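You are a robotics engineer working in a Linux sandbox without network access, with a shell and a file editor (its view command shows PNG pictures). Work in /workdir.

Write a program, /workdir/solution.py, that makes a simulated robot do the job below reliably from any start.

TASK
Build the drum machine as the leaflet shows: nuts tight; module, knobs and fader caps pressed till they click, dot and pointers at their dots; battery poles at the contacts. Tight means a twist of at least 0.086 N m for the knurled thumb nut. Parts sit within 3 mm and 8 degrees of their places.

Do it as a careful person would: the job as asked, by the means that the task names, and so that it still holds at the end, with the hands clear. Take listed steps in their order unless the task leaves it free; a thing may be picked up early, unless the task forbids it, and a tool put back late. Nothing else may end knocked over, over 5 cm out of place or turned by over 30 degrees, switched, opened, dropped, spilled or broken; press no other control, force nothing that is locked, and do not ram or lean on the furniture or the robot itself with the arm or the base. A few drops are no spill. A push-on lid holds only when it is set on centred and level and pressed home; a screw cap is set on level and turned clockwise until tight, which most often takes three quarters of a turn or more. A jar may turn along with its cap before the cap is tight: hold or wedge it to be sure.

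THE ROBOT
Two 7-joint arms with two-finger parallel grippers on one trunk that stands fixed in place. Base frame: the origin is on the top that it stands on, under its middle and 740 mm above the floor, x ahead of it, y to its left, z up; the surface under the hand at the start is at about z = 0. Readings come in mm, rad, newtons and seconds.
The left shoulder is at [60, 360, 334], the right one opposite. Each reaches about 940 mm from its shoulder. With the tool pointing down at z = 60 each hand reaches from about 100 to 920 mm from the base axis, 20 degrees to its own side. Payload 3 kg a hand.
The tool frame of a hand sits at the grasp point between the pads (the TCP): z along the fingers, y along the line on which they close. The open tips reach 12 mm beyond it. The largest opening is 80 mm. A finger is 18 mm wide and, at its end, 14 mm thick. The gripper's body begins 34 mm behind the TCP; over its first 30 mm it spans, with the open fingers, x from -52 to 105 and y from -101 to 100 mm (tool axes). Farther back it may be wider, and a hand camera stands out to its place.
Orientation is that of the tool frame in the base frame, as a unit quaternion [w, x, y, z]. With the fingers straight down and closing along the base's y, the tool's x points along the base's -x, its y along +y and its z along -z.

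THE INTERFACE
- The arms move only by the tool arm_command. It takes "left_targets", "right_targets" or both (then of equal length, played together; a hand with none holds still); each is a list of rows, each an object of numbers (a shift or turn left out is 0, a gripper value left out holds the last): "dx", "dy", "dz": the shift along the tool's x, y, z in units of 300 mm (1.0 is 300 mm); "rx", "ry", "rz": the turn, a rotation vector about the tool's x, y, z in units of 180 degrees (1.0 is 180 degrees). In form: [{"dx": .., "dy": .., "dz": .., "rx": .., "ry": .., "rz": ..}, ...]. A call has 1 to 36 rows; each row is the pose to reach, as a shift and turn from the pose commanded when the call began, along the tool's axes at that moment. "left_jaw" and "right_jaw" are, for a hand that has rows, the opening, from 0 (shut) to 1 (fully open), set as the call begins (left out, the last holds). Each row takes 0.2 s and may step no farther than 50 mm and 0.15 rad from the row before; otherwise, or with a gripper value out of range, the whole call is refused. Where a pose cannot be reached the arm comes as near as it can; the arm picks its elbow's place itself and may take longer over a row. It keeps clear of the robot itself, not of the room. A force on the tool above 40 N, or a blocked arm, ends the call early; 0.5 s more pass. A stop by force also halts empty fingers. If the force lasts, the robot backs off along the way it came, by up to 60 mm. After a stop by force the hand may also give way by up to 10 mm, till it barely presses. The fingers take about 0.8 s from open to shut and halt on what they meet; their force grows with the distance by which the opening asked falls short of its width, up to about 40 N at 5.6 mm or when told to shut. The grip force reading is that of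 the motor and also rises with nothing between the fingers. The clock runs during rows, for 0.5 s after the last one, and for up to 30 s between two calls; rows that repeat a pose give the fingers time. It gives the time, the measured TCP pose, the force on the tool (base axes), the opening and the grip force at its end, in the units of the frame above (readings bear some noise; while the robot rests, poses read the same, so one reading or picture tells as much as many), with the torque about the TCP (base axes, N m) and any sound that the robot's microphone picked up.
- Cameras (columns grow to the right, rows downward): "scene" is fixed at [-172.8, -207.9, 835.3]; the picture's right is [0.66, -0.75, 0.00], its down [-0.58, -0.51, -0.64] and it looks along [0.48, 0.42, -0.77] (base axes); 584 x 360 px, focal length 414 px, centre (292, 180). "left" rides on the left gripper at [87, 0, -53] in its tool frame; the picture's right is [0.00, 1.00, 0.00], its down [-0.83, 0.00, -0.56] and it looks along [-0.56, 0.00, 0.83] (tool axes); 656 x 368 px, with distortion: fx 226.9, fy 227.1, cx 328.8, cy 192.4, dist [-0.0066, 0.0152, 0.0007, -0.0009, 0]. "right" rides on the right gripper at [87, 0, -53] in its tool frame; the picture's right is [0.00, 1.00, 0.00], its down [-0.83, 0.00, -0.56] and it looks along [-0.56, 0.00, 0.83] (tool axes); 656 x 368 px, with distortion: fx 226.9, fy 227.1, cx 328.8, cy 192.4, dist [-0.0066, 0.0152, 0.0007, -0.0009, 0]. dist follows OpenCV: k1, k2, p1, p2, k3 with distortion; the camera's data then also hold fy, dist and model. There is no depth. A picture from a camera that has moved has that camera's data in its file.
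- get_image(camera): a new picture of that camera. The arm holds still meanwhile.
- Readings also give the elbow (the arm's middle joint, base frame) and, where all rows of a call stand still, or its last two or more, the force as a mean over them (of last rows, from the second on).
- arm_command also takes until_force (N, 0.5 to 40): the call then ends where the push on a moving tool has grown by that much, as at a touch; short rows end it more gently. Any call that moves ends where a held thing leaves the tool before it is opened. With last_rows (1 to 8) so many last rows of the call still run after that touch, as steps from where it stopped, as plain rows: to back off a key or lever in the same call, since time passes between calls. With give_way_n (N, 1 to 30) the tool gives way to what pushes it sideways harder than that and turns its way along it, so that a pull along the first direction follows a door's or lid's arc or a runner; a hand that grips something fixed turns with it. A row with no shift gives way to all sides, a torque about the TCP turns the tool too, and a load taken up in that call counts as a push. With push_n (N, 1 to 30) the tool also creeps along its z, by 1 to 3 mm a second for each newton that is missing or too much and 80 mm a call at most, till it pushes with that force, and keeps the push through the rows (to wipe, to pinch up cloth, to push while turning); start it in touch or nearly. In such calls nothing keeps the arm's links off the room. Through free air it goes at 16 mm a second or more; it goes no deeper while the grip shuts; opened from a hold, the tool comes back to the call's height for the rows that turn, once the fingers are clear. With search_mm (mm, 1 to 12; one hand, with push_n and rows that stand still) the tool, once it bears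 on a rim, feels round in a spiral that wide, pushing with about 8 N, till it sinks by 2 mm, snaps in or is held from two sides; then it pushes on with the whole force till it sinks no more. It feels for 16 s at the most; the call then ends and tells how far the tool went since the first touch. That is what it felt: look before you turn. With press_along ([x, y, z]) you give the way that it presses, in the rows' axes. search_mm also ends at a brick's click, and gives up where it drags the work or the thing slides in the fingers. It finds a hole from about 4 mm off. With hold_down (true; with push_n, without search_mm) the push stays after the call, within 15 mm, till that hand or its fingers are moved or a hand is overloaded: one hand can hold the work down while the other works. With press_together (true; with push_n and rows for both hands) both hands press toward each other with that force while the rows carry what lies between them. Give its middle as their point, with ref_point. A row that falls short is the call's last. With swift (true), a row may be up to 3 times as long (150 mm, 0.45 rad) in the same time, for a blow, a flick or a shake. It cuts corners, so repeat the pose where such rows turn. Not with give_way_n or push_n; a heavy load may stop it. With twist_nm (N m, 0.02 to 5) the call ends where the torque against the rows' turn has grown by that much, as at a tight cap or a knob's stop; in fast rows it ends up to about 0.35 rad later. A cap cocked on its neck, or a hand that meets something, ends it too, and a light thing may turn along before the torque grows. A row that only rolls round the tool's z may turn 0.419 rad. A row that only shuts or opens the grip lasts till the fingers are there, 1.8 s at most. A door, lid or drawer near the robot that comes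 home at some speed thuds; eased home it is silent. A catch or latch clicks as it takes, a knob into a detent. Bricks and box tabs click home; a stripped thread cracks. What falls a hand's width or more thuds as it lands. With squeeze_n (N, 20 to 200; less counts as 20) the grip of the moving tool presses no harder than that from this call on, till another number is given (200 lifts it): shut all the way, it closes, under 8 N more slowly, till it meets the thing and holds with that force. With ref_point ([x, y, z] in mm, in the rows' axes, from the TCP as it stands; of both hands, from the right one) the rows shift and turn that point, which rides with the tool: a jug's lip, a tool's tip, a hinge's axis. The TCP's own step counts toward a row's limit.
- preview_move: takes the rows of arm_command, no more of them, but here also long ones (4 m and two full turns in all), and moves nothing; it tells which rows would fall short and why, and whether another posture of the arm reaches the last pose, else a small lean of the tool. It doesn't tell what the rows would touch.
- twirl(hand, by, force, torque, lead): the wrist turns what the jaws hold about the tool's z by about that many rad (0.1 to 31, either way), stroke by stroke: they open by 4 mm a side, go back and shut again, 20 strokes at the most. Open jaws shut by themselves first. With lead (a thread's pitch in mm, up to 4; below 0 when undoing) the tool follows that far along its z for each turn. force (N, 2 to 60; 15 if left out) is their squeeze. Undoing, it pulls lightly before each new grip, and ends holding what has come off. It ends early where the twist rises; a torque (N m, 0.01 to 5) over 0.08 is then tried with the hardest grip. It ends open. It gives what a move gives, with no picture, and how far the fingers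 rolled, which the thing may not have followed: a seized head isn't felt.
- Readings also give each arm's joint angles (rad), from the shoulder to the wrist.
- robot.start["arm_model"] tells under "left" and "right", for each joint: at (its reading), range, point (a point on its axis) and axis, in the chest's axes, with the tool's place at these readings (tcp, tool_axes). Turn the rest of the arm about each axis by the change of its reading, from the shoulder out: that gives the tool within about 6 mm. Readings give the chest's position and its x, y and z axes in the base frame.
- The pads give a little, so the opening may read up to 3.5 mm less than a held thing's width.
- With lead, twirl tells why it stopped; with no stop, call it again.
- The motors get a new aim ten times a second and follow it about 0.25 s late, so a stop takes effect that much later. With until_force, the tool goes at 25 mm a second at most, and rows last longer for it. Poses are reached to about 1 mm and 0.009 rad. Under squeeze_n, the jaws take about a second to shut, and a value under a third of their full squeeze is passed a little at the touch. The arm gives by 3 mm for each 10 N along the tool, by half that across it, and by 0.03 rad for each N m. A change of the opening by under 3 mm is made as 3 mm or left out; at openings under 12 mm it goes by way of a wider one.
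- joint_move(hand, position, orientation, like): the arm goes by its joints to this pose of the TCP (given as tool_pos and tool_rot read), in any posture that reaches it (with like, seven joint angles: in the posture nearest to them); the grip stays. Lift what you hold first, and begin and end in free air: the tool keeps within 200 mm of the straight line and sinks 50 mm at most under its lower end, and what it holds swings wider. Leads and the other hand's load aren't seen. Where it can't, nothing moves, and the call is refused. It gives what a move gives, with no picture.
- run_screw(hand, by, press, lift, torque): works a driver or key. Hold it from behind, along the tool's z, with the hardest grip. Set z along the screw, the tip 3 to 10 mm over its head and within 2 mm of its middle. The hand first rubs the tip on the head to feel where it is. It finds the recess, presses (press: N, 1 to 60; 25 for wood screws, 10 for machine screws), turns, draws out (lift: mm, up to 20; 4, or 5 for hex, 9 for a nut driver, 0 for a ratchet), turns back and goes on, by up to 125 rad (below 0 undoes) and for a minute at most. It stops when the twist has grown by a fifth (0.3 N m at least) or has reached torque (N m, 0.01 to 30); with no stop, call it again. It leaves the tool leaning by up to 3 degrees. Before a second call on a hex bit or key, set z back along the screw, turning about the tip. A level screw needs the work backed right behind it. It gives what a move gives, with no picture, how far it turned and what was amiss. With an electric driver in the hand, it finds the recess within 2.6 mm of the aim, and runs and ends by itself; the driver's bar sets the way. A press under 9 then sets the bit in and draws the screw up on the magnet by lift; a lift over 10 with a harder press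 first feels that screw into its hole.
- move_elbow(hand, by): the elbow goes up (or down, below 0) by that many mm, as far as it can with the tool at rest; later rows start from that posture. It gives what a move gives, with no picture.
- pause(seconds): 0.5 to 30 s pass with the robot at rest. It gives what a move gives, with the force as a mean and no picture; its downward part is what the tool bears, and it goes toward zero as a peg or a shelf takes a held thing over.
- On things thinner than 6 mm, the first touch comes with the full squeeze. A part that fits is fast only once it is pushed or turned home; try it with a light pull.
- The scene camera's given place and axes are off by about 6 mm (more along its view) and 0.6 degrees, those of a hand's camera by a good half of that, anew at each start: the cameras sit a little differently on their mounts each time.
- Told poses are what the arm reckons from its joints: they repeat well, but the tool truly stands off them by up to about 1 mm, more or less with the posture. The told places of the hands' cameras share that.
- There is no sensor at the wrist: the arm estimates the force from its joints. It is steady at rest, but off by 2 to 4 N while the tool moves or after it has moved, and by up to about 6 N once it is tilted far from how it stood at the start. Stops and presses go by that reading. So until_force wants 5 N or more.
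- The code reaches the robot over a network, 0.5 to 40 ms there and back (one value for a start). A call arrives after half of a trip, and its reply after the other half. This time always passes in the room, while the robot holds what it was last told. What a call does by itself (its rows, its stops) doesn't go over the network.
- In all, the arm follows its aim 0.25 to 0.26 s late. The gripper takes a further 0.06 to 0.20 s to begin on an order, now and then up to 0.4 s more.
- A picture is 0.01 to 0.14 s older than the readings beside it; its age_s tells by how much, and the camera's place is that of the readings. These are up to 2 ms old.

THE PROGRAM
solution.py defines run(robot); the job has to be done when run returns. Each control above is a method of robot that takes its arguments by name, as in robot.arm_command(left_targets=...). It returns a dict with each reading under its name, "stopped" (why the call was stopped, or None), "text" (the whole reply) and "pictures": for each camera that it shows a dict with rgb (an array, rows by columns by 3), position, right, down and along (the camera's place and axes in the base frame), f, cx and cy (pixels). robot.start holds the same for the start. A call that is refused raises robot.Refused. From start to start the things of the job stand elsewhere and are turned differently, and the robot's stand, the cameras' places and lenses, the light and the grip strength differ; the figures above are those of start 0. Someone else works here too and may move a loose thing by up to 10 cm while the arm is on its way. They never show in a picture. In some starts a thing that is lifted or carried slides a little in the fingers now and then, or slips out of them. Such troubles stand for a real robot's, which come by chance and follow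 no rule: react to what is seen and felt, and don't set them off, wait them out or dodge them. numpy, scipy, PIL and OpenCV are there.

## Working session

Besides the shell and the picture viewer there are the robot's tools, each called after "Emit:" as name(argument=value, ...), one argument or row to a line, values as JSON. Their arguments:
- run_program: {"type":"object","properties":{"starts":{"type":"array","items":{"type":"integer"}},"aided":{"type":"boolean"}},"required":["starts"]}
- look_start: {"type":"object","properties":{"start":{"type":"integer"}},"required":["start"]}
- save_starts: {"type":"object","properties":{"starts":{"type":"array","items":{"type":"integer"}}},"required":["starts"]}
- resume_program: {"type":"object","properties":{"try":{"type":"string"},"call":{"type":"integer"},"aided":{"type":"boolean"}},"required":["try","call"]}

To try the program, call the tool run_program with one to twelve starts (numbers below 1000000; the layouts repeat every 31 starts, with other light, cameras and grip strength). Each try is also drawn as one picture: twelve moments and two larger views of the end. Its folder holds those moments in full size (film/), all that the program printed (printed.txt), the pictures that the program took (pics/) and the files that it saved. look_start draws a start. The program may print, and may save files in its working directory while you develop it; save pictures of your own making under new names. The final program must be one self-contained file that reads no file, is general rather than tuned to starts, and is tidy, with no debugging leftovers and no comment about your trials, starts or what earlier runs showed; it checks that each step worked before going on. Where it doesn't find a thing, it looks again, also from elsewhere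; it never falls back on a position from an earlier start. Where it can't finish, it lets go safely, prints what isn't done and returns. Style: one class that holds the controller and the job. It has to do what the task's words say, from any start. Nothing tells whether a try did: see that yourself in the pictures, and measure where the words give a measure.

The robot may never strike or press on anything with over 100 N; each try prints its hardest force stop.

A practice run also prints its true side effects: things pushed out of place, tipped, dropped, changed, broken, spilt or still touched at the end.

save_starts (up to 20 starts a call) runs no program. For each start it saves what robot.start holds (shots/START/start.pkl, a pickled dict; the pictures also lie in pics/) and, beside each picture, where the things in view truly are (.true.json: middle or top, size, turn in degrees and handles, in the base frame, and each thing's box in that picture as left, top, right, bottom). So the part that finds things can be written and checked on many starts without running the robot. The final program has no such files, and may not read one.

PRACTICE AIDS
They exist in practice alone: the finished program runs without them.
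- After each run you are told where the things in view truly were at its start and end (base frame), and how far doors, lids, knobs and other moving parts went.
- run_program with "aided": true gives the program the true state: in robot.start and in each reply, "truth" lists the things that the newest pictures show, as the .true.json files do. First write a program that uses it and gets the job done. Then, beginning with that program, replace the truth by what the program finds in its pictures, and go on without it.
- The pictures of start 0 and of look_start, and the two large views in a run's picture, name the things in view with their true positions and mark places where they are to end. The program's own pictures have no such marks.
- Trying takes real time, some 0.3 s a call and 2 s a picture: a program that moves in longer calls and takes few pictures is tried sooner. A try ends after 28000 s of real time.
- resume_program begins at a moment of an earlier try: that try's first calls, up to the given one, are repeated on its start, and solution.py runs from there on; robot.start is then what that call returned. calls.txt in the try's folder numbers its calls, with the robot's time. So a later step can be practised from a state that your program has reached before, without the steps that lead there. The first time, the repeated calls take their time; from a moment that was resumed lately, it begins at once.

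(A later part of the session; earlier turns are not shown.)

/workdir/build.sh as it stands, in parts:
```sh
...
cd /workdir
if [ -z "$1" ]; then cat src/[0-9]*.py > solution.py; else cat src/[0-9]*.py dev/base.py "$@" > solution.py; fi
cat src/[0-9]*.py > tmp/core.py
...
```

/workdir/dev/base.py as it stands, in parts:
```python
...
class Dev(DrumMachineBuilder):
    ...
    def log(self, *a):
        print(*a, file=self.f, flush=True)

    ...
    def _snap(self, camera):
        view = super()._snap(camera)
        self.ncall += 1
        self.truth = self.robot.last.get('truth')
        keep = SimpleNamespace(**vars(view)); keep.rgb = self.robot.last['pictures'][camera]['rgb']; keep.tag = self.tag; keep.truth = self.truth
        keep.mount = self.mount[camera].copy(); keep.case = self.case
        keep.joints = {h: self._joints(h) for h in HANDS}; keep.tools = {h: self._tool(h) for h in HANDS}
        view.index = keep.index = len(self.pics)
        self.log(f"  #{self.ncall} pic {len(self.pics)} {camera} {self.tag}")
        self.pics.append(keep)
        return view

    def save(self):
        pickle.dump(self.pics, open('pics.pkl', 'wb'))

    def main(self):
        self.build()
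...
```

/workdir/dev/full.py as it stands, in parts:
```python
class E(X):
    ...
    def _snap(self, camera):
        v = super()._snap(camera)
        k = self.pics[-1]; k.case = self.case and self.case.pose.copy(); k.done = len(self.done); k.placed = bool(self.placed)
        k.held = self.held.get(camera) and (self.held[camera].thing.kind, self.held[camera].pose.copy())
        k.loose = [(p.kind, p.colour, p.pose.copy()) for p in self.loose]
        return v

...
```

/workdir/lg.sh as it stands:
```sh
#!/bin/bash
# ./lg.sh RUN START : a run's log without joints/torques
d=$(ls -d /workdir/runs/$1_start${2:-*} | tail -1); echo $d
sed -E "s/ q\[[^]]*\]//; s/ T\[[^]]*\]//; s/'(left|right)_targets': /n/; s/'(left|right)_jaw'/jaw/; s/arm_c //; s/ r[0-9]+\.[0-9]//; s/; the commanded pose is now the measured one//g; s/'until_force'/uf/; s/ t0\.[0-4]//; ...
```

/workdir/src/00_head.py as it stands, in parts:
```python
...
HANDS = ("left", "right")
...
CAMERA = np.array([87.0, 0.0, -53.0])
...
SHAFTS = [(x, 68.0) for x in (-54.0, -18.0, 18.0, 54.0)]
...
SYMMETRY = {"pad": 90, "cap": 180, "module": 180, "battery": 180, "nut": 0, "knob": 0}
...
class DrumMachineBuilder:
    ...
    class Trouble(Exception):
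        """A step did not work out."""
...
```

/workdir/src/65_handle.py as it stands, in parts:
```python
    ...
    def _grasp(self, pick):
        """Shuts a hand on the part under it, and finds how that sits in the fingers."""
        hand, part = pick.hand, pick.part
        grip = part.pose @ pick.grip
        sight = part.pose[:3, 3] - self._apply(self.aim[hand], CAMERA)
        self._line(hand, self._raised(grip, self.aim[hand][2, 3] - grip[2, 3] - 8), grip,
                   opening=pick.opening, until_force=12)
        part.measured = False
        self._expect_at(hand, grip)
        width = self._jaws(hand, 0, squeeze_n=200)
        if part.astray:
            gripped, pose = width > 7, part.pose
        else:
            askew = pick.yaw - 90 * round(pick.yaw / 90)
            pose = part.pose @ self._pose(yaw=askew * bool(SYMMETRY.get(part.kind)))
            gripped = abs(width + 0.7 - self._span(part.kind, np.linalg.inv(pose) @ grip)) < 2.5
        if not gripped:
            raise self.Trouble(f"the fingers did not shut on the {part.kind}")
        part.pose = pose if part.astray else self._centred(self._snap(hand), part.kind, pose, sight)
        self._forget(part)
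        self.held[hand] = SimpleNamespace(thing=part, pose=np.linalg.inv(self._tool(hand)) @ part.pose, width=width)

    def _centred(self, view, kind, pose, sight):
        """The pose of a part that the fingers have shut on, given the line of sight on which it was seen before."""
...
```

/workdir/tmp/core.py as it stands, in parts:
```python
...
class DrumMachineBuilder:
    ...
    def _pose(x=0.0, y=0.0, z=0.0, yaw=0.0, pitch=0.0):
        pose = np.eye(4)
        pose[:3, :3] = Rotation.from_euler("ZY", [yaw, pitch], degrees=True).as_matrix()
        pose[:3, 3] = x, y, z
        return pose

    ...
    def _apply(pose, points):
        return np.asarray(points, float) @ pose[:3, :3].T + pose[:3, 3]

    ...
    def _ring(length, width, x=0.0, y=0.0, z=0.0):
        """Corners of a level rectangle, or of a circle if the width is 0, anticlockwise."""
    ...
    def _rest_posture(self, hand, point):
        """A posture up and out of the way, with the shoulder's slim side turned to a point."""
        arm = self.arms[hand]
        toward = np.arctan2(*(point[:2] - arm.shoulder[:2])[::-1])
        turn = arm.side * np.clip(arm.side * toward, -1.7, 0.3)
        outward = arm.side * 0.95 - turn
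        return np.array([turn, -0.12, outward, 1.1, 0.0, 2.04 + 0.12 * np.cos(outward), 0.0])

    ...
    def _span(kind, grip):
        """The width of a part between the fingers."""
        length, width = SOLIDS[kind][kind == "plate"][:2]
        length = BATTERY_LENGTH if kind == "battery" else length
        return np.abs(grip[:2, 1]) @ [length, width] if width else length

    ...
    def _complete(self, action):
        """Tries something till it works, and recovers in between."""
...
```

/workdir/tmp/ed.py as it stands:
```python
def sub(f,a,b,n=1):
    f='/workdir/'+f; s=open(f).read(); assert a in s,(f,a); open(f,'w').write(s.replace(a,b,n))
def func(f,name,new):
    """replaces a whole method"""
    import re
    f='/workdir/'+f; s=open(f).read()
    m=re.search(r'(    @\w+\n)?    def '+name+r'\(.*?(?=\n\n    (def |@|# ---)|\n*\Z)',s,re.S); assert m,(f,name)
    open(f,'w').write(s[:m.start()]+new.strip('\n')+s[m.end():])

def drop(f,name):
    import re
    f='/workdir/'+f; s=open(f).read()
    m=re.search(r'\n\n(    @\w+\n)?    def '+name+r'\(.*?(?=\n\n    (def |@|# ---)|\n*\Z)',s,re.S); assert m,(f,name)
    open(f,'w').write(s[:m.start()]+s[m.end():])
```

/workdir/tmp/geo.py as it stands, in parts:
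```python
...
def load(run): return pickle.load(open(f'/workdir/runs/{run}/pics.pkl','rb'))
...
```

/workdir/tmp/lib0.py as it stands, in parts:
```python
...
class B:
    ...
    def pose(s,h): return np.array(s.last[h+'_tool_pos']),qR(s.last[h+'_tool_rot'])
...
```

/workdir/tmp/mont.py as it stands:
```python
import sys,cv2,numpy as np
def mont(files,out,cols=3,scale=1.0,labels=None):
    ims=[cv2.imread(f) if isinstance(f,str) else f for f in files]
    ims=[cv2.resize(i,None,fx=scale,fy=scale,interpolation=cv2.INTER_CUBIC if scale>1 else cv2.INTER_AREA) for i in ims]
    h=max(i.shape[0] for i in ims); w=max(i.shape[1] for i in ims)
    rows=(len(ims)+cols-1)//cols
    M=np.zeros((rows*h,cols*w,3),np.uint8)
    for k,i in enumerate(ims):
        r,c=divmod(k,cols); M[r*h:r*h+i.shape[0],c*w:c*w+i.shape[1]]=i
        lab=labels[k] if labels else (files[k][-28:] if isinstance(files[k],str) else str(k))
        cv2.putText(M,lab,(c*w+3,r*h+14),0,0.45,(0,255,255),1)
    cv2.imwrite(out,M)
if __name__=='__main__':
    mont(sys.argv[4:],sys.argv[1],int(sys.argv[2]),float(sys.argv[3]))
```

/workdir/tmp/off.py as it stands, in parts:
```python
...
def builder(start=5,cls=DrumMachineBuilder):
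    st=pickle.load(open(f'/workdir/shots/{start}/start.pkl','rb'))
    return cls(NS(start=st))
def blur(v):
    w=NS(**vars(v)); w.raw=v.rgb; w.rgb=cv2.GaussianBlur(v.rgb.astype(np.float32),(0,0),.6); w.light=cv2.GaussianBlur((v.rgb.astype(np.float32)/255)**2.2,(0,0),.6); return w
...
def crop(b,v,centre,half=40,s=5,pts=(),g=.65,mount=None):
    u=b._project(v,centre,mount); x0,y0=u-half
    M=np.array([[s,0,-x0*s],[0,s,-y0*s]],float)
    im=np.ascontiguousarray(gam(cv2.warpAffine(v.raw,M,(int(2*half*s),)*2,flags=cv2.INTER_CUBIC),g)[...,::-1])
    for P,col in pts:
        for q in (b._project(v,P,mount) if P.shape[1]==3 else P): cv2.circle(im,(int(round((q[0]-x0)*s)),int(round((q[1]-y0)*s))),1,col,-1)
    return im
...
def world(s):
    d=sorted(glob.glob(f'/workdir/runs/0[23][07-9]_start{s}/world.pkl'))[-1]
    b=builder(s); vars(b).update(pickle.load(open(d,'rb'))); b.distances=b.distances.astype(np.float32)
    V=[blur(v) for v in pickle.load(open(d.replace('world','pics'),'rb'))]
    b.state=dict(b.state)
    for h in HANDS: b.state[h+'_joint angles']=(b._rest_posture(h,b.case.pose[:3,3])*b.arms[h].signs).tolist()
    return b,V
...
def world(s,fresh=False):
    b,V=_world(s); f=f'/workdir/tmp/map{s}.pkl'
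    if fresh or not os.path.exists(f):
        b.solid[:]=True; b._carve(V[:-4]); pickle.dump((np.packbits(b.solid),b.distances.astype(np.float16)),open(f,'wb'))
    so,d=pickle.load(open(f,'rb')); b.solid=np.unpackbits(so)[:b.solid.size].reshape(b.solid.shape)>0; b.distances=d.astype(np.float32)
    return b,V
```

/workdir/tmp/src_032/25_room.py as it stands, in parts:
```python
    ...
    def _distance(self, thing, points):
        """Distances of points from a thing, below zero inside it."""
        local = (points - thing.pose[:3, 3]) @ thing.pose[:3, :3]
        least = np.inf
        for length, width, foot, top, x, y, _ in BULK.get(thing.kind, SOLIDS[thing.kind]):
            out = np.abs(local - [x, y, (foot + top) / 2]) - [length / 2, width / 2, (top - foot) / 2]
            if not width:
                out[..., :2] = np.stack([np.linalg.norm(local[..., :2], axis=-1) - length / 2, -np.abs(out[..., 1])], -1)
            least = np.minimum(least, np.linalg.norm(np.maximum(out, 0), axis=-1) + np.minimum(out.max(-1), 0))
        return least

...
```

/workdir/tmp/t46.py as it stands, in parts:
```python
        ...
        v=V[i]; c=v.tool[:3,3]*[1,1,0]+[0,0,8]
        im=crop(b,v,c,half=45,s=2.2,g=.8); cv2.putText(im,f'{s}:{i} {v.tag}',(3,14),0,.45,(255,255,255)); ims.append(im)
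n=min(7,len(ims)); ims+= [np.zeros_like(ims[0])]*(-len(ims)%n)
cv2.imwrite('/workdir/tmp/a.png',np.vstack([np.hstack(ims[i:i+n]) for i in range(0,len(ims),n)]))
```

```bash
cd /workdir; python3 - <<'E'
import sys; sys.path.insert(0,'tmp')
from ed import *
sub('dev/base.py',"""        keep = SimpleNamespace(**vars(view)); keep.rgb = self.robot.last['pictures'][camera]['rgb']; keep.tag""","""        keep = SimpleNamespace(**{k: v for k, v in vars(view).items() if k not in ('rgb', 'light')}); keep.tag""")
sub('dev/base.py',"""        self.pics.append(keep)
        return view

    def save(self):
        pickle.dump(self.pics, open('pics.pkl', 'wb'))
""","""        self.pics.append(keep)
        if len(self.pics) % 25 == 0: self.save()
        return view

    def save(self):
        pickle.dump(self.pics, open('meta.pkl', 'wb'))
""")
sub('dev/base.py',"keep.case = self.case","keep.case = None")
E
cat >> tmp/off.py <<'E'

import json,re
class Lazy:
    def __init__(s,d):
        s.files=sorted([f for f in glob.glob(d+'/pics/*.png') if not os.path.basename(f).startswith('000')],key=lambda f:int(os.path.basename(f).split('_')[0]))
        if os.path.exists(d+'/meta.pkl'): s.meta=pickle.load(open(d+'/meta.pkl','rb'))
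        else:
            s.meta=[]; w={'l':80.,'r':80.}; case=pickle.load(open(d+'/world.pkl','rb'))['case'].pose
            for l in open(d+'/log.txt'):
                m=re.match(r' +#\d+ \S+ ([lr]) \{.* w([-\d.]+) g',l)
                if m: w[m[1]]=float(m[2])
                m=re.match(r' +#\d+ pic (\d+) (\w+) (.*)',l)
                if m:
                    p=json.load(open(s.files[int(m[1])][:-3]+'json')); ax=np.stack([p['right'],p['down'],p['along']],1)
                    T=np.eye(4); T[:3,:3]=ax@np.array([[0,1,0],[-.829,0,-.559],[-.559,0,.829]]); T[:3,3]=p['position']-T[:3,:3]@CAMERA
                    s.meta.append(NS(camera=m[2],centre=np.array(p['position']),axes=ax,focal=np.array([p['f'],p['fy']]),middle=np.array([p['cx'],p['cy']]),dist=np.array(p['dist'],float),tool=T,width=w[m[2][0]],tag=m[3],index=int(m[1]),case=case,loose=[],done=0,truth=None))
    def __len__(s): return len(s.meta)
    def __getitem__(s,i):
        if isinstance(i,slice): return [s[k] for k in range(*i.indices(len(s)))]
        v=NS(**vars(s.meta[i])); v.rgb=cv2.imread(s.files[s.meta[i].index])[...,::-1].copy(); return blur(v)
_sviews=sviews
def sviews(run,s):
    d=f'/workdir/runs/{int(run):03d}_start{s}'
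    return _sviews(run,s) if int(run)<36 else Lazy(d)
def rworld(run,s):
    b=builder(s%31); vars(b).update(pickle.load(open(f'/workdir/runs/{int(run):03d}_start{s}/world.pkl','rb'))); b.distances=b.distances.astype(np.float32)
    b.state=dict(b.state)
    for h in HANDS: b.state[h+'_joint angles']=(b._rest_posture(h,b.case.pose[:3,3])*b.arms[h].signs).tolist()
    return b,sviews(run,s)
E
rm runs/036_start*/pics.pkl
cat > tmp/t54.py <<'E'
from off import *
# t54.py RUN s:i,j@x,y,z ... big crops round a point, with the case's works drawn
run=int(sys.argv[1]); ims=[]
for a in sys.argv[2:]:
    a,c=a.split('@'); c=np.array(eval(c),float); s,ii=a.split(':'); b,V=rworld(run,int(s))
    for i in map(int,ii.split(',')):
        v=V[i]; P=b._apply(v.case,np.vstack([b._ring(6,0,x,y,52)[::3] for x,y in SHAFTS]))
        im=crop(b,v,c,half=65,s=2.6,g=.8,pts=[(P,(0,255,0))]); cv2.putText(im,f'{s}:{i} {v.tag}',(3,14),0,.45,(255,255,255)); ims.append(im)
n=min(4,len(ims)); ims+= [np.zeros_like(ims[0])]*(-len(ims)%n)
cv2.imwrite('/workdir/tmp/a.png',np.vstack([np.hstack(ims[i:i+n]) for i in range(0,len(ims),n)]))
E
cd tmp; python3 t54.py 36 14:341,342,343,344@362,81,26 2:205,206,207,208@372,274,34 2:20,21,22,23@344,317,28
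```

```text
(no output)
```

View /workdir/tmp/a.png

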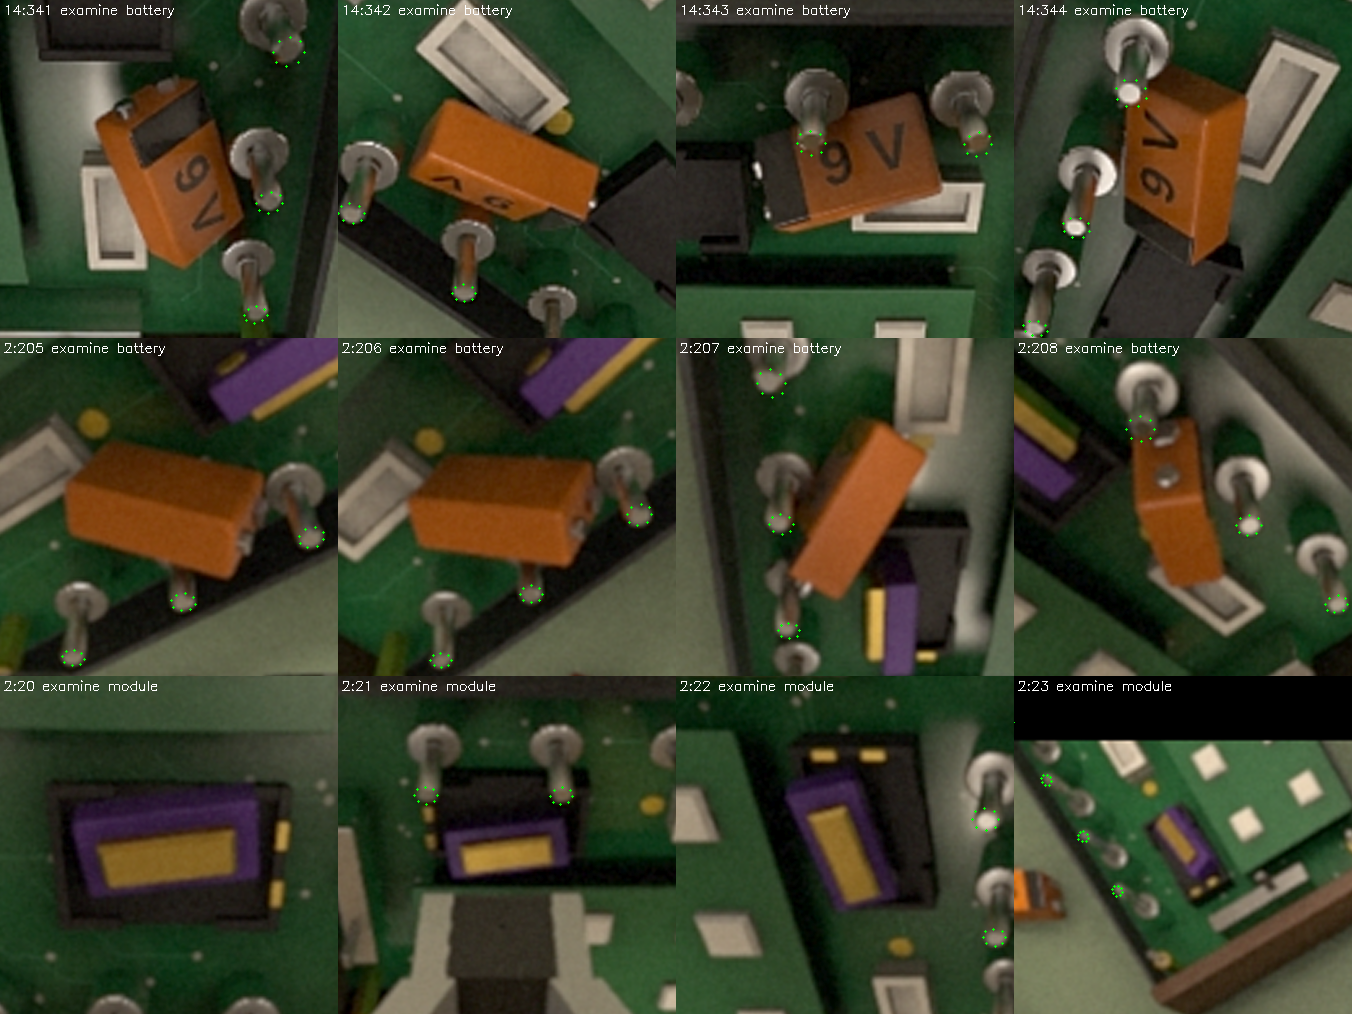

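```bash
cd /workdir; python3 - <<'E'
import sys; sys.path.insert(0,'tmp')
from ed import *
sub('src/25_room.py',"""            out = np.abs(local - [x, y, (foot + top) / 2]) - [length / 2, width / 2, (top - foot) / 2]
            if not width:
                out[..., :2] = np.stack([np.linalg.norm(local[..., :2], axis=-1) - length / 2, -np.abs(out[..., 1])], -1)
""","""            off = np.abs(local - [x, y, (foot + top) / 2])
            if not width:
                off[..., 0], off[..., 1] = np.linalg.norm(off[..., :2], axis=-1), -length
            out = off - [length / 2, width / 2, (top - foot) / 2]
""")
E
for d in runs/03[1-6]_start*; do echo "$d picks $(grep -c 'HELD' $d/log.txt) slips $(grep -c 'slipped out' $d/log.txt) holdshift $(grep HOLD $d/log.txt | python3 -c "
import sys,re
n=0
for l in sys.stdin:
    v=[float(x) for x in re.findall(r'-?\d+\.?\d*(?:e-?\d+)?',l)]
    n+=abs(v[2])>1.5
print(n)")"; done; grep -h -B3 -A1 'slipped out' runs/03[1-6]_start*/log.txt | grep -v fit | cut -c1-150 | head -60
```

```text
runs/031_start2 picks 0 slips 0 holdshift 0
runs/032_start1 picks 1 slips 0 holdshift 0
runs/032_start14 picks 13 slips 0 holdshift 0
runs/032_start3 picks 21 slips 1 holdshift 0
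runs/032_start5 picks 7 slips 0 holdshift 0
runs/033_start1 picks 19 slips 4 holdshift 0
runs/033_start14 picks 20 slips 0 holdshift 0
runs/033_start3 picks 13 slips 0 holdshift 1
runs/033_start5 picks 3 slips 4 holdshift 0
runs/034_start1 picks 0 slips 0 holdshift 0
runs/034_start14 picks 0 slips 0 holdshift 0
runs/034_start3 picks 0 slips 0 holdshift 0
runs/034_start5 picks 0 slips 0 holdshift 0
runs/035_start14 picks 12 slips 0 holdshift 0
runs/035_start5 picks 12 slips 0 holdshift 0
runs/036_start14 picks 8 slips 0 holdshift 0
runs/036_start2 picks 16 slips 0 holdshift 0
runs/036_start3 picks 7 slips 0 holdshift 2
runs/036_start6 picks 8 slips 0 holdshift 1
FOUND case False
TROUBLE attempt the case is not to be seen @ ['_deliver', '_deliver', '_track_case', '_find_case']
STEP 18 cap orange t997 real 1436 call 552
   REFUSED joint_move {} the cap slipped out of the fingers
  #553 arm_c r {'right_targets': 18} -> [281.3 112.5  62.1] y64.9 t4.5 F[0.2, -1.2, 1.3] T[0.03, 0.0, -0.13] w0.0 g25.2 q[ 1.15  0.42 -0.01  2.32  0.2
--
  #76 pic 22 left grasp battery
  HELD [-0.32  0.56 22.74] y-90.1 t0.3
   REFUSED arm_command {'left_targets': 2} the battery slipped out of the fingers
TROUBLE attempt the battery slipped out of the fingers @ ['_fetch', '_pick_up', '_line', '_play', '_call', '_call']
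SLIP battery from [468.41 159.21] at [467.3 159.6  96.6]
--
  HELD [-0.74  0.19 22.26] y-0.1 t0.3
  #99 arm_c l {'left_targets': 2} -> [441.  318.7  97.5] y59.3 t0.3 F[-0.1, 0.2, -1.2] T[-0.02, 0.02, -0.18] w25.2 g28.4 q[-0.07  0.05 -0.03  2.78  0.
   REFUSED joint_move {} the battery slipped out of the fingers
TROUBLE attempt the battery slipped out of the fingers @ ['_deliver', '_deliver', '_view_from', '_travel', '_swing', '_call', '_call']
SLIP battery from [441.04 319.24] at [408.4 208.5  96.6]
--
  HELD [-1.07  0.6  22.56] y-90.1 t0.2
  #76 arm_c l {'left_targets': 2} -> [476.8 199.3  96.8] y-33.1 t0.2 F[0.4, 0.0, -0.2] T[-0.37, 0.0, 0.06] w47.8 g31.6 q[-0.36  0.18 -0.01  2.58 -0.  
RELAY left battery
   REFUSED joint_move {} the battery slipped out of the fingers
TROUBLE attempt the battery slipped out of the fingers @ ['_fetch', '_set_down', '_set_down', '_view_from', '_travel', '_swing', '_call', '_call']
SLIP battery from [477.89 199.77] at [460.  275.   97.6]
--
  HOLD battery [-0.8   0.   -0.75  0.    0.   -0.  ]
   REFUSED arm_command {'until_force': 12, 'left_targets': 4} the battery slipped out of the fingers
TROUBLE attempt the battery slipped out of the fingers @ ['_insert', '_insert', '_line', '_play', '_call', '_call']
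SLIP battery from [464.24 265.98] at [340.9  64.1  55.4]
```

```bash
cd /workdir; ./lg.sh 036 6 | awk '/^STEP 3 pad/{f=1} /^STEP 4 pad blue t301/{f=0} f' | grep -v '^ fit' | cut -c1-260 | head -130
```

```text
STEP 3 pad red t149 real 169 call 98
 HOVER left [324.37 -261.64 -0. ] y54.0 grip 240 0 cost 2.4
 #99 joint r {} -> [292. -757.2 700. ] y-54.6 t6.7 F[2.1, -0.5, -1.1] w79.9 g0.1 t153 
 #100 joint l {} -> [324. -261.5 98.1] y-65.9 F[0.3, -0.6, -0.5] w32.7 g0.1 t157 
 #101 l {n1} -> [324.2 -261.3 98.2] y-66.0 F[0.1, -0.6, -0.5] w32.7 g0.0 t157 
 #102 pic 28 left hover pad
 #103 l {uf: 12, n5, jaw: 53.0} -> [324.6 -260. 23. ] y-57.0 F[0.3, 0.7, -0.9] w52.7 g0.0 t162 
 #104 l {'squeeze_n': 200, n1, jaw: 0.0} -> [324.7 -259.9 22.8] y-57.0 F[0.2, 0.5, -1.0] w37.8 g31.1 t163 
TROUBLE attempt the fingers did not shut on the pad @ ['_fetch', '_pick_up', '_pick_up', '_grasp', '_grasp']
 #105 l {n1, jaw: 42.8} -> [324.7 -259.9 22.8] y-57.0 F[0.3, 0.5, -0.9] w42.9 g0.1 t164 
 #106 l {n4} -> [325.4 -259.9 97.5] y-57.0 F[0.6, -0.2, 0.2] w42.9 g0.1 t166 
STEP 3 pad red t166 real 184 call 106
 HOVER left [325.1 -260.12 0. ] y63.0 grip 180 -15 cost 1.4
 #107 joint l {} -> [334.8 -241.7 100. ] y-116.7 t15.2 F[-1.6, -1.2, 0.1] w42.9 g0.0 t170 
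 #108 l {n1} -> [334.8 -241.7 99.9] y-116.7 t15.2 F[-1.6, -1.2, 0.1] w42.9 g0.0 t171 
 #109 pic 29 left hover pad
 #110 l {uf: 12, n4, jaw: 42.0} -> [325.3 -258.8 24.8] y-116.7 t15.2 F[0.6, 0.2, 0.6] w42.9 g0.1 t175 
 #111 l {'squeeze_n': 200, n1, jaw: 0.0} -> [325.5 -258.9 25. ] y-116.7 t15.2 F[0.4, 0.7, 0.5] w27.8 g30.8 t177 
 #112 pic 30 left grasp pad
 HELD [1.43 0.55 24.44] y-179.8 t15.2
 #113 l {n2} -> [334.5 -241.5 99.6] y-116.7 t15.2 F[0.1, -0.1, -0.7] w27.8 g30.9 t178 
RELAY left pad
 #114 joint l {} -> [468.9 -221. 99.5] y-116.7 t15.2 F[-0.3, -0.3, 0.0] w27.8 g30.9 t179 
 #115 l {n1} -> [469.1 -220.9 99.4] y-116.7 t15.2 F[-0.3, -0.4, -0.3] w27.8 g31.4 t179 
 #116 pic 31 left setdown
 #117 l {uf: 12, n2} -> [461. -236.5 34.4] y-116.7 t15.2 F[0.1, -0.7, -1.0] w27.8 g30.5 t183 
 #118 l {uf: 8, n6} -> [460.2 -238.8 25.3] y-116.7 t15.2 F[-1.3, 0.7, 2.5] w27.8 g31.4 t184 
 #119 l {n1, jaw: 35.8} -> [460.1 -238.8 25.2] y-116.7 t15.2 F[-0.6, -1.3, -1.5] w35.6 g0.1 t186 
 #120 l {n4} -> [468.2 -222.1 95.1] y-116.7 t15.2 F[0.2, -0.3, -0.6] w35.6 g0.0 t187 
 HOVER left [460.06 -240.35 0. ] y63.1 grip 180 0 cost 0.1
 #121 joint l {} -> [460.5 -240.9 97.6] y-116.7 F[0.8, 0.3, -0.6] w35.6 g0.2 t188 
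 #122 l {n1} -> [460.3 -241. 97.8] y-116.7 F[0.8, 0.3, -0.4] w35.6 g0.1 t189 
 #123 pic 32 left hover pad
 #124 l {uf: 12, n4, jaw: 42.0} -> [459.2 -239.9 23.4] y-117.2 F[1.1, -1.7, -0.2] w41.6 g0.0 t193 
 #125 l {'squeeze_n': 200, n1, jaw: 0.0} -> [459.2 -240. 23.8] y-117.2 F[1.1, -1.7, 0.6] w27.8 g30.5 t195 
 #126 pic 33 left grasp pad
 HELD [-0.53 -0.5 23.1 ] y179.9
 #127 l {n2} -> [458.8 -239.6 98. ] y-117.2 F[1.0, 0.1, -1.2] w27.8 g31.2 t196 
 #128 joint r {} -> [331.1 -798.2 660.9] y-54.6 t5.7 F[-1.6, 1.4, -1.0] w79.9 g0.1 t198 
 #129 joint l {} -> [193.4 23.8 98.5] y-85.9 t0.5 F[-0.4, 0.5, -1.7] w27.8 g31.4 t201 
 #130 l {n1} -> [193.4 23.8 98.4] y-85.9 t0.5 F[-0.3, 0.4, -1.7] w27.8 g31.1 t202 
 #131 pic 34 left seat pad
 HOLD pad [0. 0. 0.09 -0. 0. -0. ]
 #132 l {uf: 12, n3} -> [193.3 24.1 62.6] y-85.4 F[1.2, -0.4, -0.1] w27.8 g31.1 t204 
 #133 l {uf: 9, n5} -> [193.4 23.6 54.7] y-85.4 F[1.0, 0.3, 0.4] w27.8 g30.4 t205 
 INSERTED pad foot-rest -0.4 off [0.32 -0.69 4.15 -0.13 -0.03 0.21]
 #134 l {n1, jaw: 32.8} -> [193.4 23.6 54.7] y-85.4 F[1.0, 0.2, 0.7] w32.7 g0.0 t206 
 #135 l {n4} -> [193.5 24.1 96.2] y-85.4 F[0.4, -0.3, -0.2] w32.7 g0.2 t208 
 #136 pic 35 left verify pad
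 ONSEAT pad [-0.12 -0.01 2.49 -0. -0. -0.96]
 TRUTH drum machine case [231.0, 91.0, 26.0] 4.0 0 [0.0, 52.0]
 TRUTH red drum pad [193.0, 23.0, 37.0] 94.0 0 [28.0, 46.0]
STEP 4 pad blue t208 real 231 call 136
 HOVER right [176.32 -300.38 -0. ] y18.0 grip 60 48 cost 7.3
 #137 joint l {} -> [572.5 228.2 396.2] y-23.5 F[0.0, -1.2, -0.3] w32.7 g0.0 t212 
 #138 joint l {} -> [337.3 800.8 656.1] y54.5 t5.2 F[1.3, 0.0, 0.3] w32.7 g0.1 t216 
 #139 joint r {} -> [511.4 -472.4 386.7] y-0.1 F[0.4, -2.5, 0.7] w79.9 g0.0 t218 
 #140 joint r {} -> [188.5 -241.2 101. ] y77.9 t48.1 F[2.3, -0.7, -1.8] w79.9 g0.1 t221 
 #141 r {n1} -> [188.9 -240.9 101.1] y77.8 t48.0 F[2.3, -0.8, -1.8] w79.9 g0.2 t221 
 #142 pic 36 right hover pad
MOVED pad yellow [166.18 -194.42] [173.74 -194.59]
 #143 r {uf: 12, n5, jaw: 53.0} -> [182.4 -275.1 54.1] y78.3 t48.0 F[1.7, 0.5, 2.0] w52.9 g0.1 t225 right hand out of reach, approached as far as the arm can: row 3 (row 3: the arm would meet the robot's body; short by 8.0 mm and 0.0 rad)
TROUBLE attempt the right hand did not arrive: it fell short @ ['_fetch', '_pick_up', '_pick_up', '_grasp', '_grasp', '_expect_at']
 #144 r {n1, jaw: 57.9} -> [182.4 -275. 54.1] y78.3 t48.0 F[1.6, 0.5, 2.0] w58.1 g0.0 t226 
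 #145 r {n4} -> [188.7 -243.7 97.8] y78.3 t48.0 F[1.4, -1.7, -1.7] w58.1 g0.1 t227 
STEP 4 pad blue t227 real 246 call 145
 HOVER left [177.42 -301.4 0. ] y18.4 grip 60 48 cost 9.4
 #146 joint r {} -> [526.4 -466.1 418.6] y-7.1 F[1.3, 1.0, -0.4] w58.1 g0.2 t231 
 #147 joint r {} -> [306.1 -778.3 683. ] y-54.4 t6.9 F[0.9, -0.3, -2.1] w58.1 g0.0 t233 
 #148 joint l {} -> [531.3 482.2 439.9] y-72.0 F[-0.1, -0.3, -0.5] w32.7 g0.1 t237 
 #149 joint l {} -> [296.2 -57.3 177.7] y-177.7 F[0.7, 0.3, 0.5] w32.7 g0.1 t239 
 #150 joint l {} -> [189.1 -241.9 100.2] y78.3 t47.9 F[-1.5, 0.8, 0.9] w32.7 g0.0 t242 
 #151 l {n1} -> [189.6 -241.8 100.6] y78.3 t47.9 F[-1.4, 0.9, 1.2] w32.7 g0.0 t243 
 #152 pic 37 left hover pad
TROUBLE attempt neither hand can bring the pad to its seat @ ['_fetch']
STEP 4 pad blue t243 real 263 call 152
SEARCH ('pad', 'blue') ()
 #153 joint l {} -> [443.5 104.9 204.6] y-142.1 F[1.4, -0.9, -0.3] w32.7 g0.1 t247 
 #154 joint l {} -> [291.2 565.9 335.5] y-3.1 F[0.9, -0.4, 0.0] w32.7 g0.1 t250 
 #155 joint l {} -> [254.7 692.2 350.8] y59.9 t29.8 F[-1.4, 0.3, 0.6] w32.7 g0.2 t251 
 #156 pic 38 left search
 #157 joint l {} -> [482.7 664.3 350.4] y30.3 t30.2 F[-0.1, -1.4, -1.3] w32.7 g0.0 t253 
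 #158 pic 39 left search
 #159 joint l {} -> [625.8 561.9 350.9] y119.9 t29.7 F[1.4, 0.3, -0.2] w32.7 g0.1 t256 
 #160 pic 40 left search
 #161 joint l {} -> [625.5 491.7 350.2] y120.0 t29.7 F[1.3, 0.2, -0.9] w32.7 g0.2 t257 
 #162 joint l {} -> [625.8 233.3 350.5] y120.0 t30.0 F[-0.7, -0.3, 0.1] w32.7 g0.0 t259 
 #163 pic 41 left search
 #164 joint l {} -> [448.6 270.1 350.9] y-0.1 t29.9 F[0.6, 0.1, -1.4] w32.7 g0.0 t263 
 #165 pic 42 left search
 #166 joint l {} -> [194.6 117.7 350.7] y-60.3 t29.8 F[1.4, 0.6, 0.0] w32.7 g0.1 t265 
 #167 pic 43 left search
 #168 joint l {} -> [459.1 319.6 526.2] y-10.9 F[0.1, 0.3, 0.2] w32.7 g0.0 t267 
 #169 joint l {} -> [337.5 799.7 656.3] y54.8 t5.2 F[0.2, 1.0, -1.5] w32.7 g0.1 t270 
 #170 joint r {} -> [466. -543.2 600.3] y-17.0 F[-0.1, -1.0, -1.8] w58.1 g0.0 t273 
 #171 joint r {} -> [194.8 -97.5 350.5] y59.7 t29.9 F[2.7, -1.1, -0.8] w58.1 g0.0 t276 
 #172 pic 44 right search
MOVED module purple [483.46 110.86] [477.25 104.36]
 #173 joint r {} -> [431.8 -35.9 350.7] y29.9 t30.1 F[0.7, -0.4, -1.0] w58.1 g0.0 t278 
 #174 pic 45 right search
MOVED module purple [477.25 104.36] [484.13 109.78]
 #175 joint r {} -> [625.7 -77.7 351.1] y120.0 t30.1 F[1.0, -1.0, -2.9] w58.1 g0.1 t281 
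 #176 pic 46 right search
MOVED pad yellow [173.74 -194.59] [166.63 -196.11]
 #177 joint r {} -> [624.9 -148.1 351.7] y120.0 t30.0 F[2.2, 0.0, -1.5] w58.1 g0.0 t282 
 #178 joint r {} -> [624.9 -388.3 351.2] y119.9 t29.9 F[1.8, -0.1, -0.8] w58.1 g0.2 t284 
 #179 pic 47 right search
 #180 joint r {} -> [488.6 -400. 350.7] y-0.1 t29.9 F[2.2, 1.4, -1.9] w58.1 g0.1 t287 
 #181 pic 48 right search
 #182 joint r {} -> [310.9 -545.2 350.8] y-30.0 t29.9 F[1.1, 0.3, -1.8] w58.1 g0.1 t289 
 #183 pic 49 right search
MOVED pad yellow [166.63 -196.11] [172.95 -191.43]
 HOVER right [176.31 -299.03 -0. ] y18.0 grip 60 48 cost 6.9
 #184 joint r {} -> [188.8 -239.4 101. ] y77.8 t48.1 F[3.2, -0.5, 0.3] w58.1 g0.1 t294 
 #185 r {n1} -> [188.3 -239.2 101.1] y77.8 t48.2 F[2.8, -0.6, -0.1] w58.1 g0.1 t294 
 #186 pic 50 right hover pad
 #187 r {uf: 12, n5, jaw: 53.0} -> [181. -281.5 45.2] y78.0 t48.1 F[3.0, -0.3, -1.0] w52.9 g0.0 t298 right hand out of reach, approached as far as the arm can: row 4 (row 4: the arm would meet the robot's body; short by 24.0 mm and 0.0 rad)
TROUBLE attempt the right hand did not arrive: it fell short @ ['_fetch', '_pick_up', '_pick_up', '_grasp', '_grasp', '_expect_at']
 #188 r {n1, jaw: 57.9} -> [181. -281.5 45.1] y78.0 t48.1 F[2.9, -0.3, -1.0] w58.1 g0.0 t299 
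 #189 r {n4} -> [189.7 -244.3 97. ] y78.0 t48.1 F[1.6, -1.4, -2.1] w58.1 g0.1 t301 
```

```bash
cd /workdir; python3 - <<'E'
import sys; sys.path.insert(0,'tmp')
from ed import *
sub('src/65_handle.py',"""        if part.astray:
            gripped, pose = width > 7, part.pose
        else:
            askew = pick.yaw - 90 * round(pick.yaw / 90)
            pose = part.pose @ self._pose(yaw=askew * bool(SYMMETRY.get(part.kind)))
            gripped = abs(width + 0.7 - self._span(part.kind, np.linalg.inv(pose) @ grip)) < 2.5
        if not gripped:
            raise self.Trouble(f"the fingers did not shut on the {part.kind}")
        part.pose = pose if part.astray else self._centred(self._snap(hand), part.kind, pose, sight)
""","""        if not pick.least - 3.2 < width < pick.opening - 4:
            raise self.Trouble(f"the fingers did not shut on the {part.kind}")
        if not part.astray:
            part.pose = self._centred(self._snap(hand), part.kind, part.pose, sight)
""")
E
cat tmp/why.py tmp/t24.py tmp/all.sh
cat > dev/e21.py <<'E'


class E21(E):
    def main(self):
        self._complete(self._survey)


JOB = E21
E
./build.sh dev/xlib.py dev/full.py dev/e21.py
```

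```text
from off import *
NAMES=['sh']*2+['up']*2+['elb']*2+['fore']*2+['wr4']*2+['wr5']+['l7']*3+['body']*5+['end']*4+['box','camarm','cam']+['tip','tip','fin','fin2']*2
def why(b,hand,pose,opening,ignore):
    q=b._solve(hand,pose)
    if not len(q): return 'noIK'
    q=q[np.argsort(b._strain(hand,q))]; q=np.vstack([q[:2],q[2::4]])[:60]
    m,r=b._spheres(hand,q,opening); oj=b._rest_posture(b._other(hand),pose[:3,3])
    rob=b._robot_gap(hand,m,r,oj); room=b._room_gap(m,r,ignore)
    k=np.argmax(np.minimum(rob-ROBOT_GAP,room-ROOM_GAP)-1e-3*np.arange(len(q)))
    def worst(f):
        v=[]
        for i in range(4,len(r)):
            rr=np.full(len(r),-500.); rr[i]=r[i]; v.append(f(m[k:k+1],rr)[0])
        return NAMES[4+int(np.argmin(v))]
    sv=b.distances; b.distances=np.full_like(sv,999); thing=b._room_gap(m[k:k+1],r,ignore)[0]; b.distances=sv
    return f"rob {rob[k]:.0f}{'('+worst(lambda m,r:b._robot_gap(hand,m,r,oj))+')' if rob[k]<ROBOT_GAP else ''} room {room[k]:.0f}{'('+worst(lambda m,r:b._room_gap(m,r,ignore))+(' thing' if thing<=room[k]+1e-6 else ' map')+')' if room[k]<ROOM_GAP else ''}"
def patch(b,V,c,half=110,s=2):
    pose=b._pose(*c[:2],0,-90)
    v=max(V[:-4],key=lambda v:v.centre[2]/np.linalg.norm(v.centre-[c[0],c[1],0])*(~b._lookup(b._finger_mask(v),b._project(v,np.array([c[0],c[1],0.])),True)))
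    im=ortho(b,v,pose,(-half,half,-half,half),s,0,.8)
    X,Y=np.meshgrid(-half+(np.arange(2*half*s)+.5)/s,half-(np.arange(2*half*s)+.5)/s)
    P=b._apply(pose,np.stack([X,Y,0*X],-1)); ce=np.clip(np.round((P[...,:2]-MAP_CORNER)/MAP_CELL).astype(int),0,np.array(MAP_SHAPE)-1)
    H=b.solid.sum(0)[ce[...,0],ce[...,1]]
    hm=cv2.applyColorMap(np.clip(H*20,0,255).astype(np.uint8),cv2.COLORMAP_TURBO); hm[H==0]=0
    for t in b._things(): hm[np.abs(b._distance(t,P+[0,0,6 if t.kind!='plate' else 1.5]))<.6]=255
    return np.hstack([im,hm])
if __name__=='__main__':
    ims=[];names=[]
    for a in sys.argv[1:]:
        s,x,y=map(int,a.split(',')); b,V=world(s)
        p=min(b.loose,key=lambda p:np.hypot(p.pose[0,3]-x,p.pose[1,3]-y)); print(s,p.kind,p.colour,sh(b,p.pose))
        for h in HANDS:
            out=[]
            for yaw in list(HANDLING[p.kind].grips)[::3 if p.kind=='nut' else 1]:
                g=b._grip(p.kind,yaw); o=b._span(p.kind,g)+12
                out.append(f"{yaw}: {why(b,h,p.pose@g,o,[p])} / {why(b,h,b._shifted(p.pose@g,z=75),o,[p])}")
            if any('rob' in o for o in out): print('   ',h[0],' | '.join(out))
        ims.append(patch(b,V,p.pose[:3,3])); names.append(a)
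    mont(ims,'/workdir/tmp/a.png',2,1.0,names)
from off import *
import time
class P(DrumMachineBuilder):
    def setq(self,h,q): self.state[h+'_joint angles']=(q*self.arms[h].signs).tolist()
    def _travel(self,goal):
        try: r=self._route(goal.hand,goal.joints)
        except self.Trouble:
            h=goal.hand; q=self._joints(h); f=lambda l:f"rob {l.robot:.0f} room {l.room:.0f} tame {l.tame}"
            self.note+=f"\n      from {sh(self,self._chain(h,q).tool[0])} {q} {f(self._leg(h,q,q))}\n      to {sh(self,goal.pose)} {goal.joints} {f(self._leg(h,goal.joints,goal.joints))}\n      direct {f(self._leg(h,q,goal.joints))} other {self._joints(self._other(h))} held {bool(self.held[h])}\n   "
            self.barred.append(goal); raise
        self.parked.discard(goal.hand); self.setq(goal.hand,goal.joints)
        self.note+=f" [{goal.hand[0]}{len(r)}{'r' if min(l.robot for _,l in r)<SWING_GAP else ''}{'' if min(l.tools[:,2,2].max() for _,l in r)<-.97 else ' tilt%d'%np.degrees(np.arccos(-max(l.tools[:,2,2].max() for _,l in r)))}]"
    def take(self,pick):
        h=pick.hand; self._take_over(h,pick.pose[:3,3]); self._travel(pick)
        self.loose=[p for p in self.loose if p is not pick.part]; self.held[h]=NS(thing=pick.part,pose=np.linalg.inv(pick.grip)); self.state[h+'_width']=pick.opening-12
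def run(s,verbose):
    b,V=world(s); b.__class__=P; b.parked=set(HANDS); t0=time.process_time(); out=[]
    for p in b.loose:
        if p.kind=='plate': p.colour='cream'
    for step in STEPS:
        b.note=''; flag=False
        parts=[p for p in b.loose if b._sort(p)==b._sort(step)]
        try:
            if not parts: raise b.Trouble('no part')
            seatings={h:b._seatings(h,step) for h in HANDS}
            if not any(seatings.values()): raise b.Trouble('no seating')
            plan=b._plan(parts,step,seatings)
            if not plan:
                flag=True
                r=b._relay_plan(parts,step,seatings)
                if not r: raise b.Trouble('no relay '+str([p.pose[:2,3] for p in parts]))
                b.note+=f" RELAY {r.pick.hand} {sh(b,r.pick.part.pose)} grip {sh(b,r.pick.grip)} -> {sh(b,r.spot)}"
                b.take(r.pick); b._take_over(r.pick.hand,r.spot[:3,3]); b._travel(r.drop); b.held[r.pick.hand]=None; r.pick.part.pose=r.spot; b.loose.append(r.pick.part)
                plan=b._plan(parts,step,seatings)
            h=plan.pick.hand
            b.take(plan.pick); b._take_over(h,plan.seating.pose[:3,3]); b._travel(plan.seating); b.held[h]=None; b.done.append(step)
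            b.note+=f" {h} cost {plan.cost:.1f} pick {plan.pick.pose[:2,3].round()} q5 {plan.pick.joints[4]:.1f}->{plan.seating.joints[4]:.1f}"+(f" stroke {b._stroke(h,plan.seating.joints)}" if step.kind=='nut' else '')
            flag|=plan.cost>9 or max(abs(plan.pick.joints[4]),abs(plan.seating.joints[4]))>.7 or any(c in b.note for c in ('4]','5]','4r','5r','6]','6r'))
        except b.Trouble as e:
            b.note+=' TROUBLE '+str(e); flag=True; b.held=dict.fromkeys(HANDS)
        out.append(h[0] if 'TROUBLE' not in b.note else '!')
        if flag or verbose: print('  ',s,step.kind,step.colour,b.note)
    print(s,''.join(out),'case',sh(b,b.case.pose),'cpu',round(time.process_time()-t0))
for s in sys.argv[2:]: run(int(s),int(sys.argv[1]))
#!/bin/bash
cd /workdir/tmp; export OPENBLAS_NUM_THREADS=1
a=(); b=(); k=0; for s in "$@"; do if ((k++ % 2)); then b+=($s); else a+=($s); fi; done
(python3 t24.py 0 ${a[@]} > o1.txt 2>&1 & python3 t24.py 0 ${b[@]} > o2.txt 2>&1; wait)
cat o1.txt o2.txt | sed 's/np.int64//g; s/ t0.0//g; s/  */ /g; s/\.[0-9]* /. /g; s/ -\?0\. \?\]/]/g; s/grip \[[^]]*\]/grip/; s/\. / /g' | cut -c1-200
2283 solution.py
```

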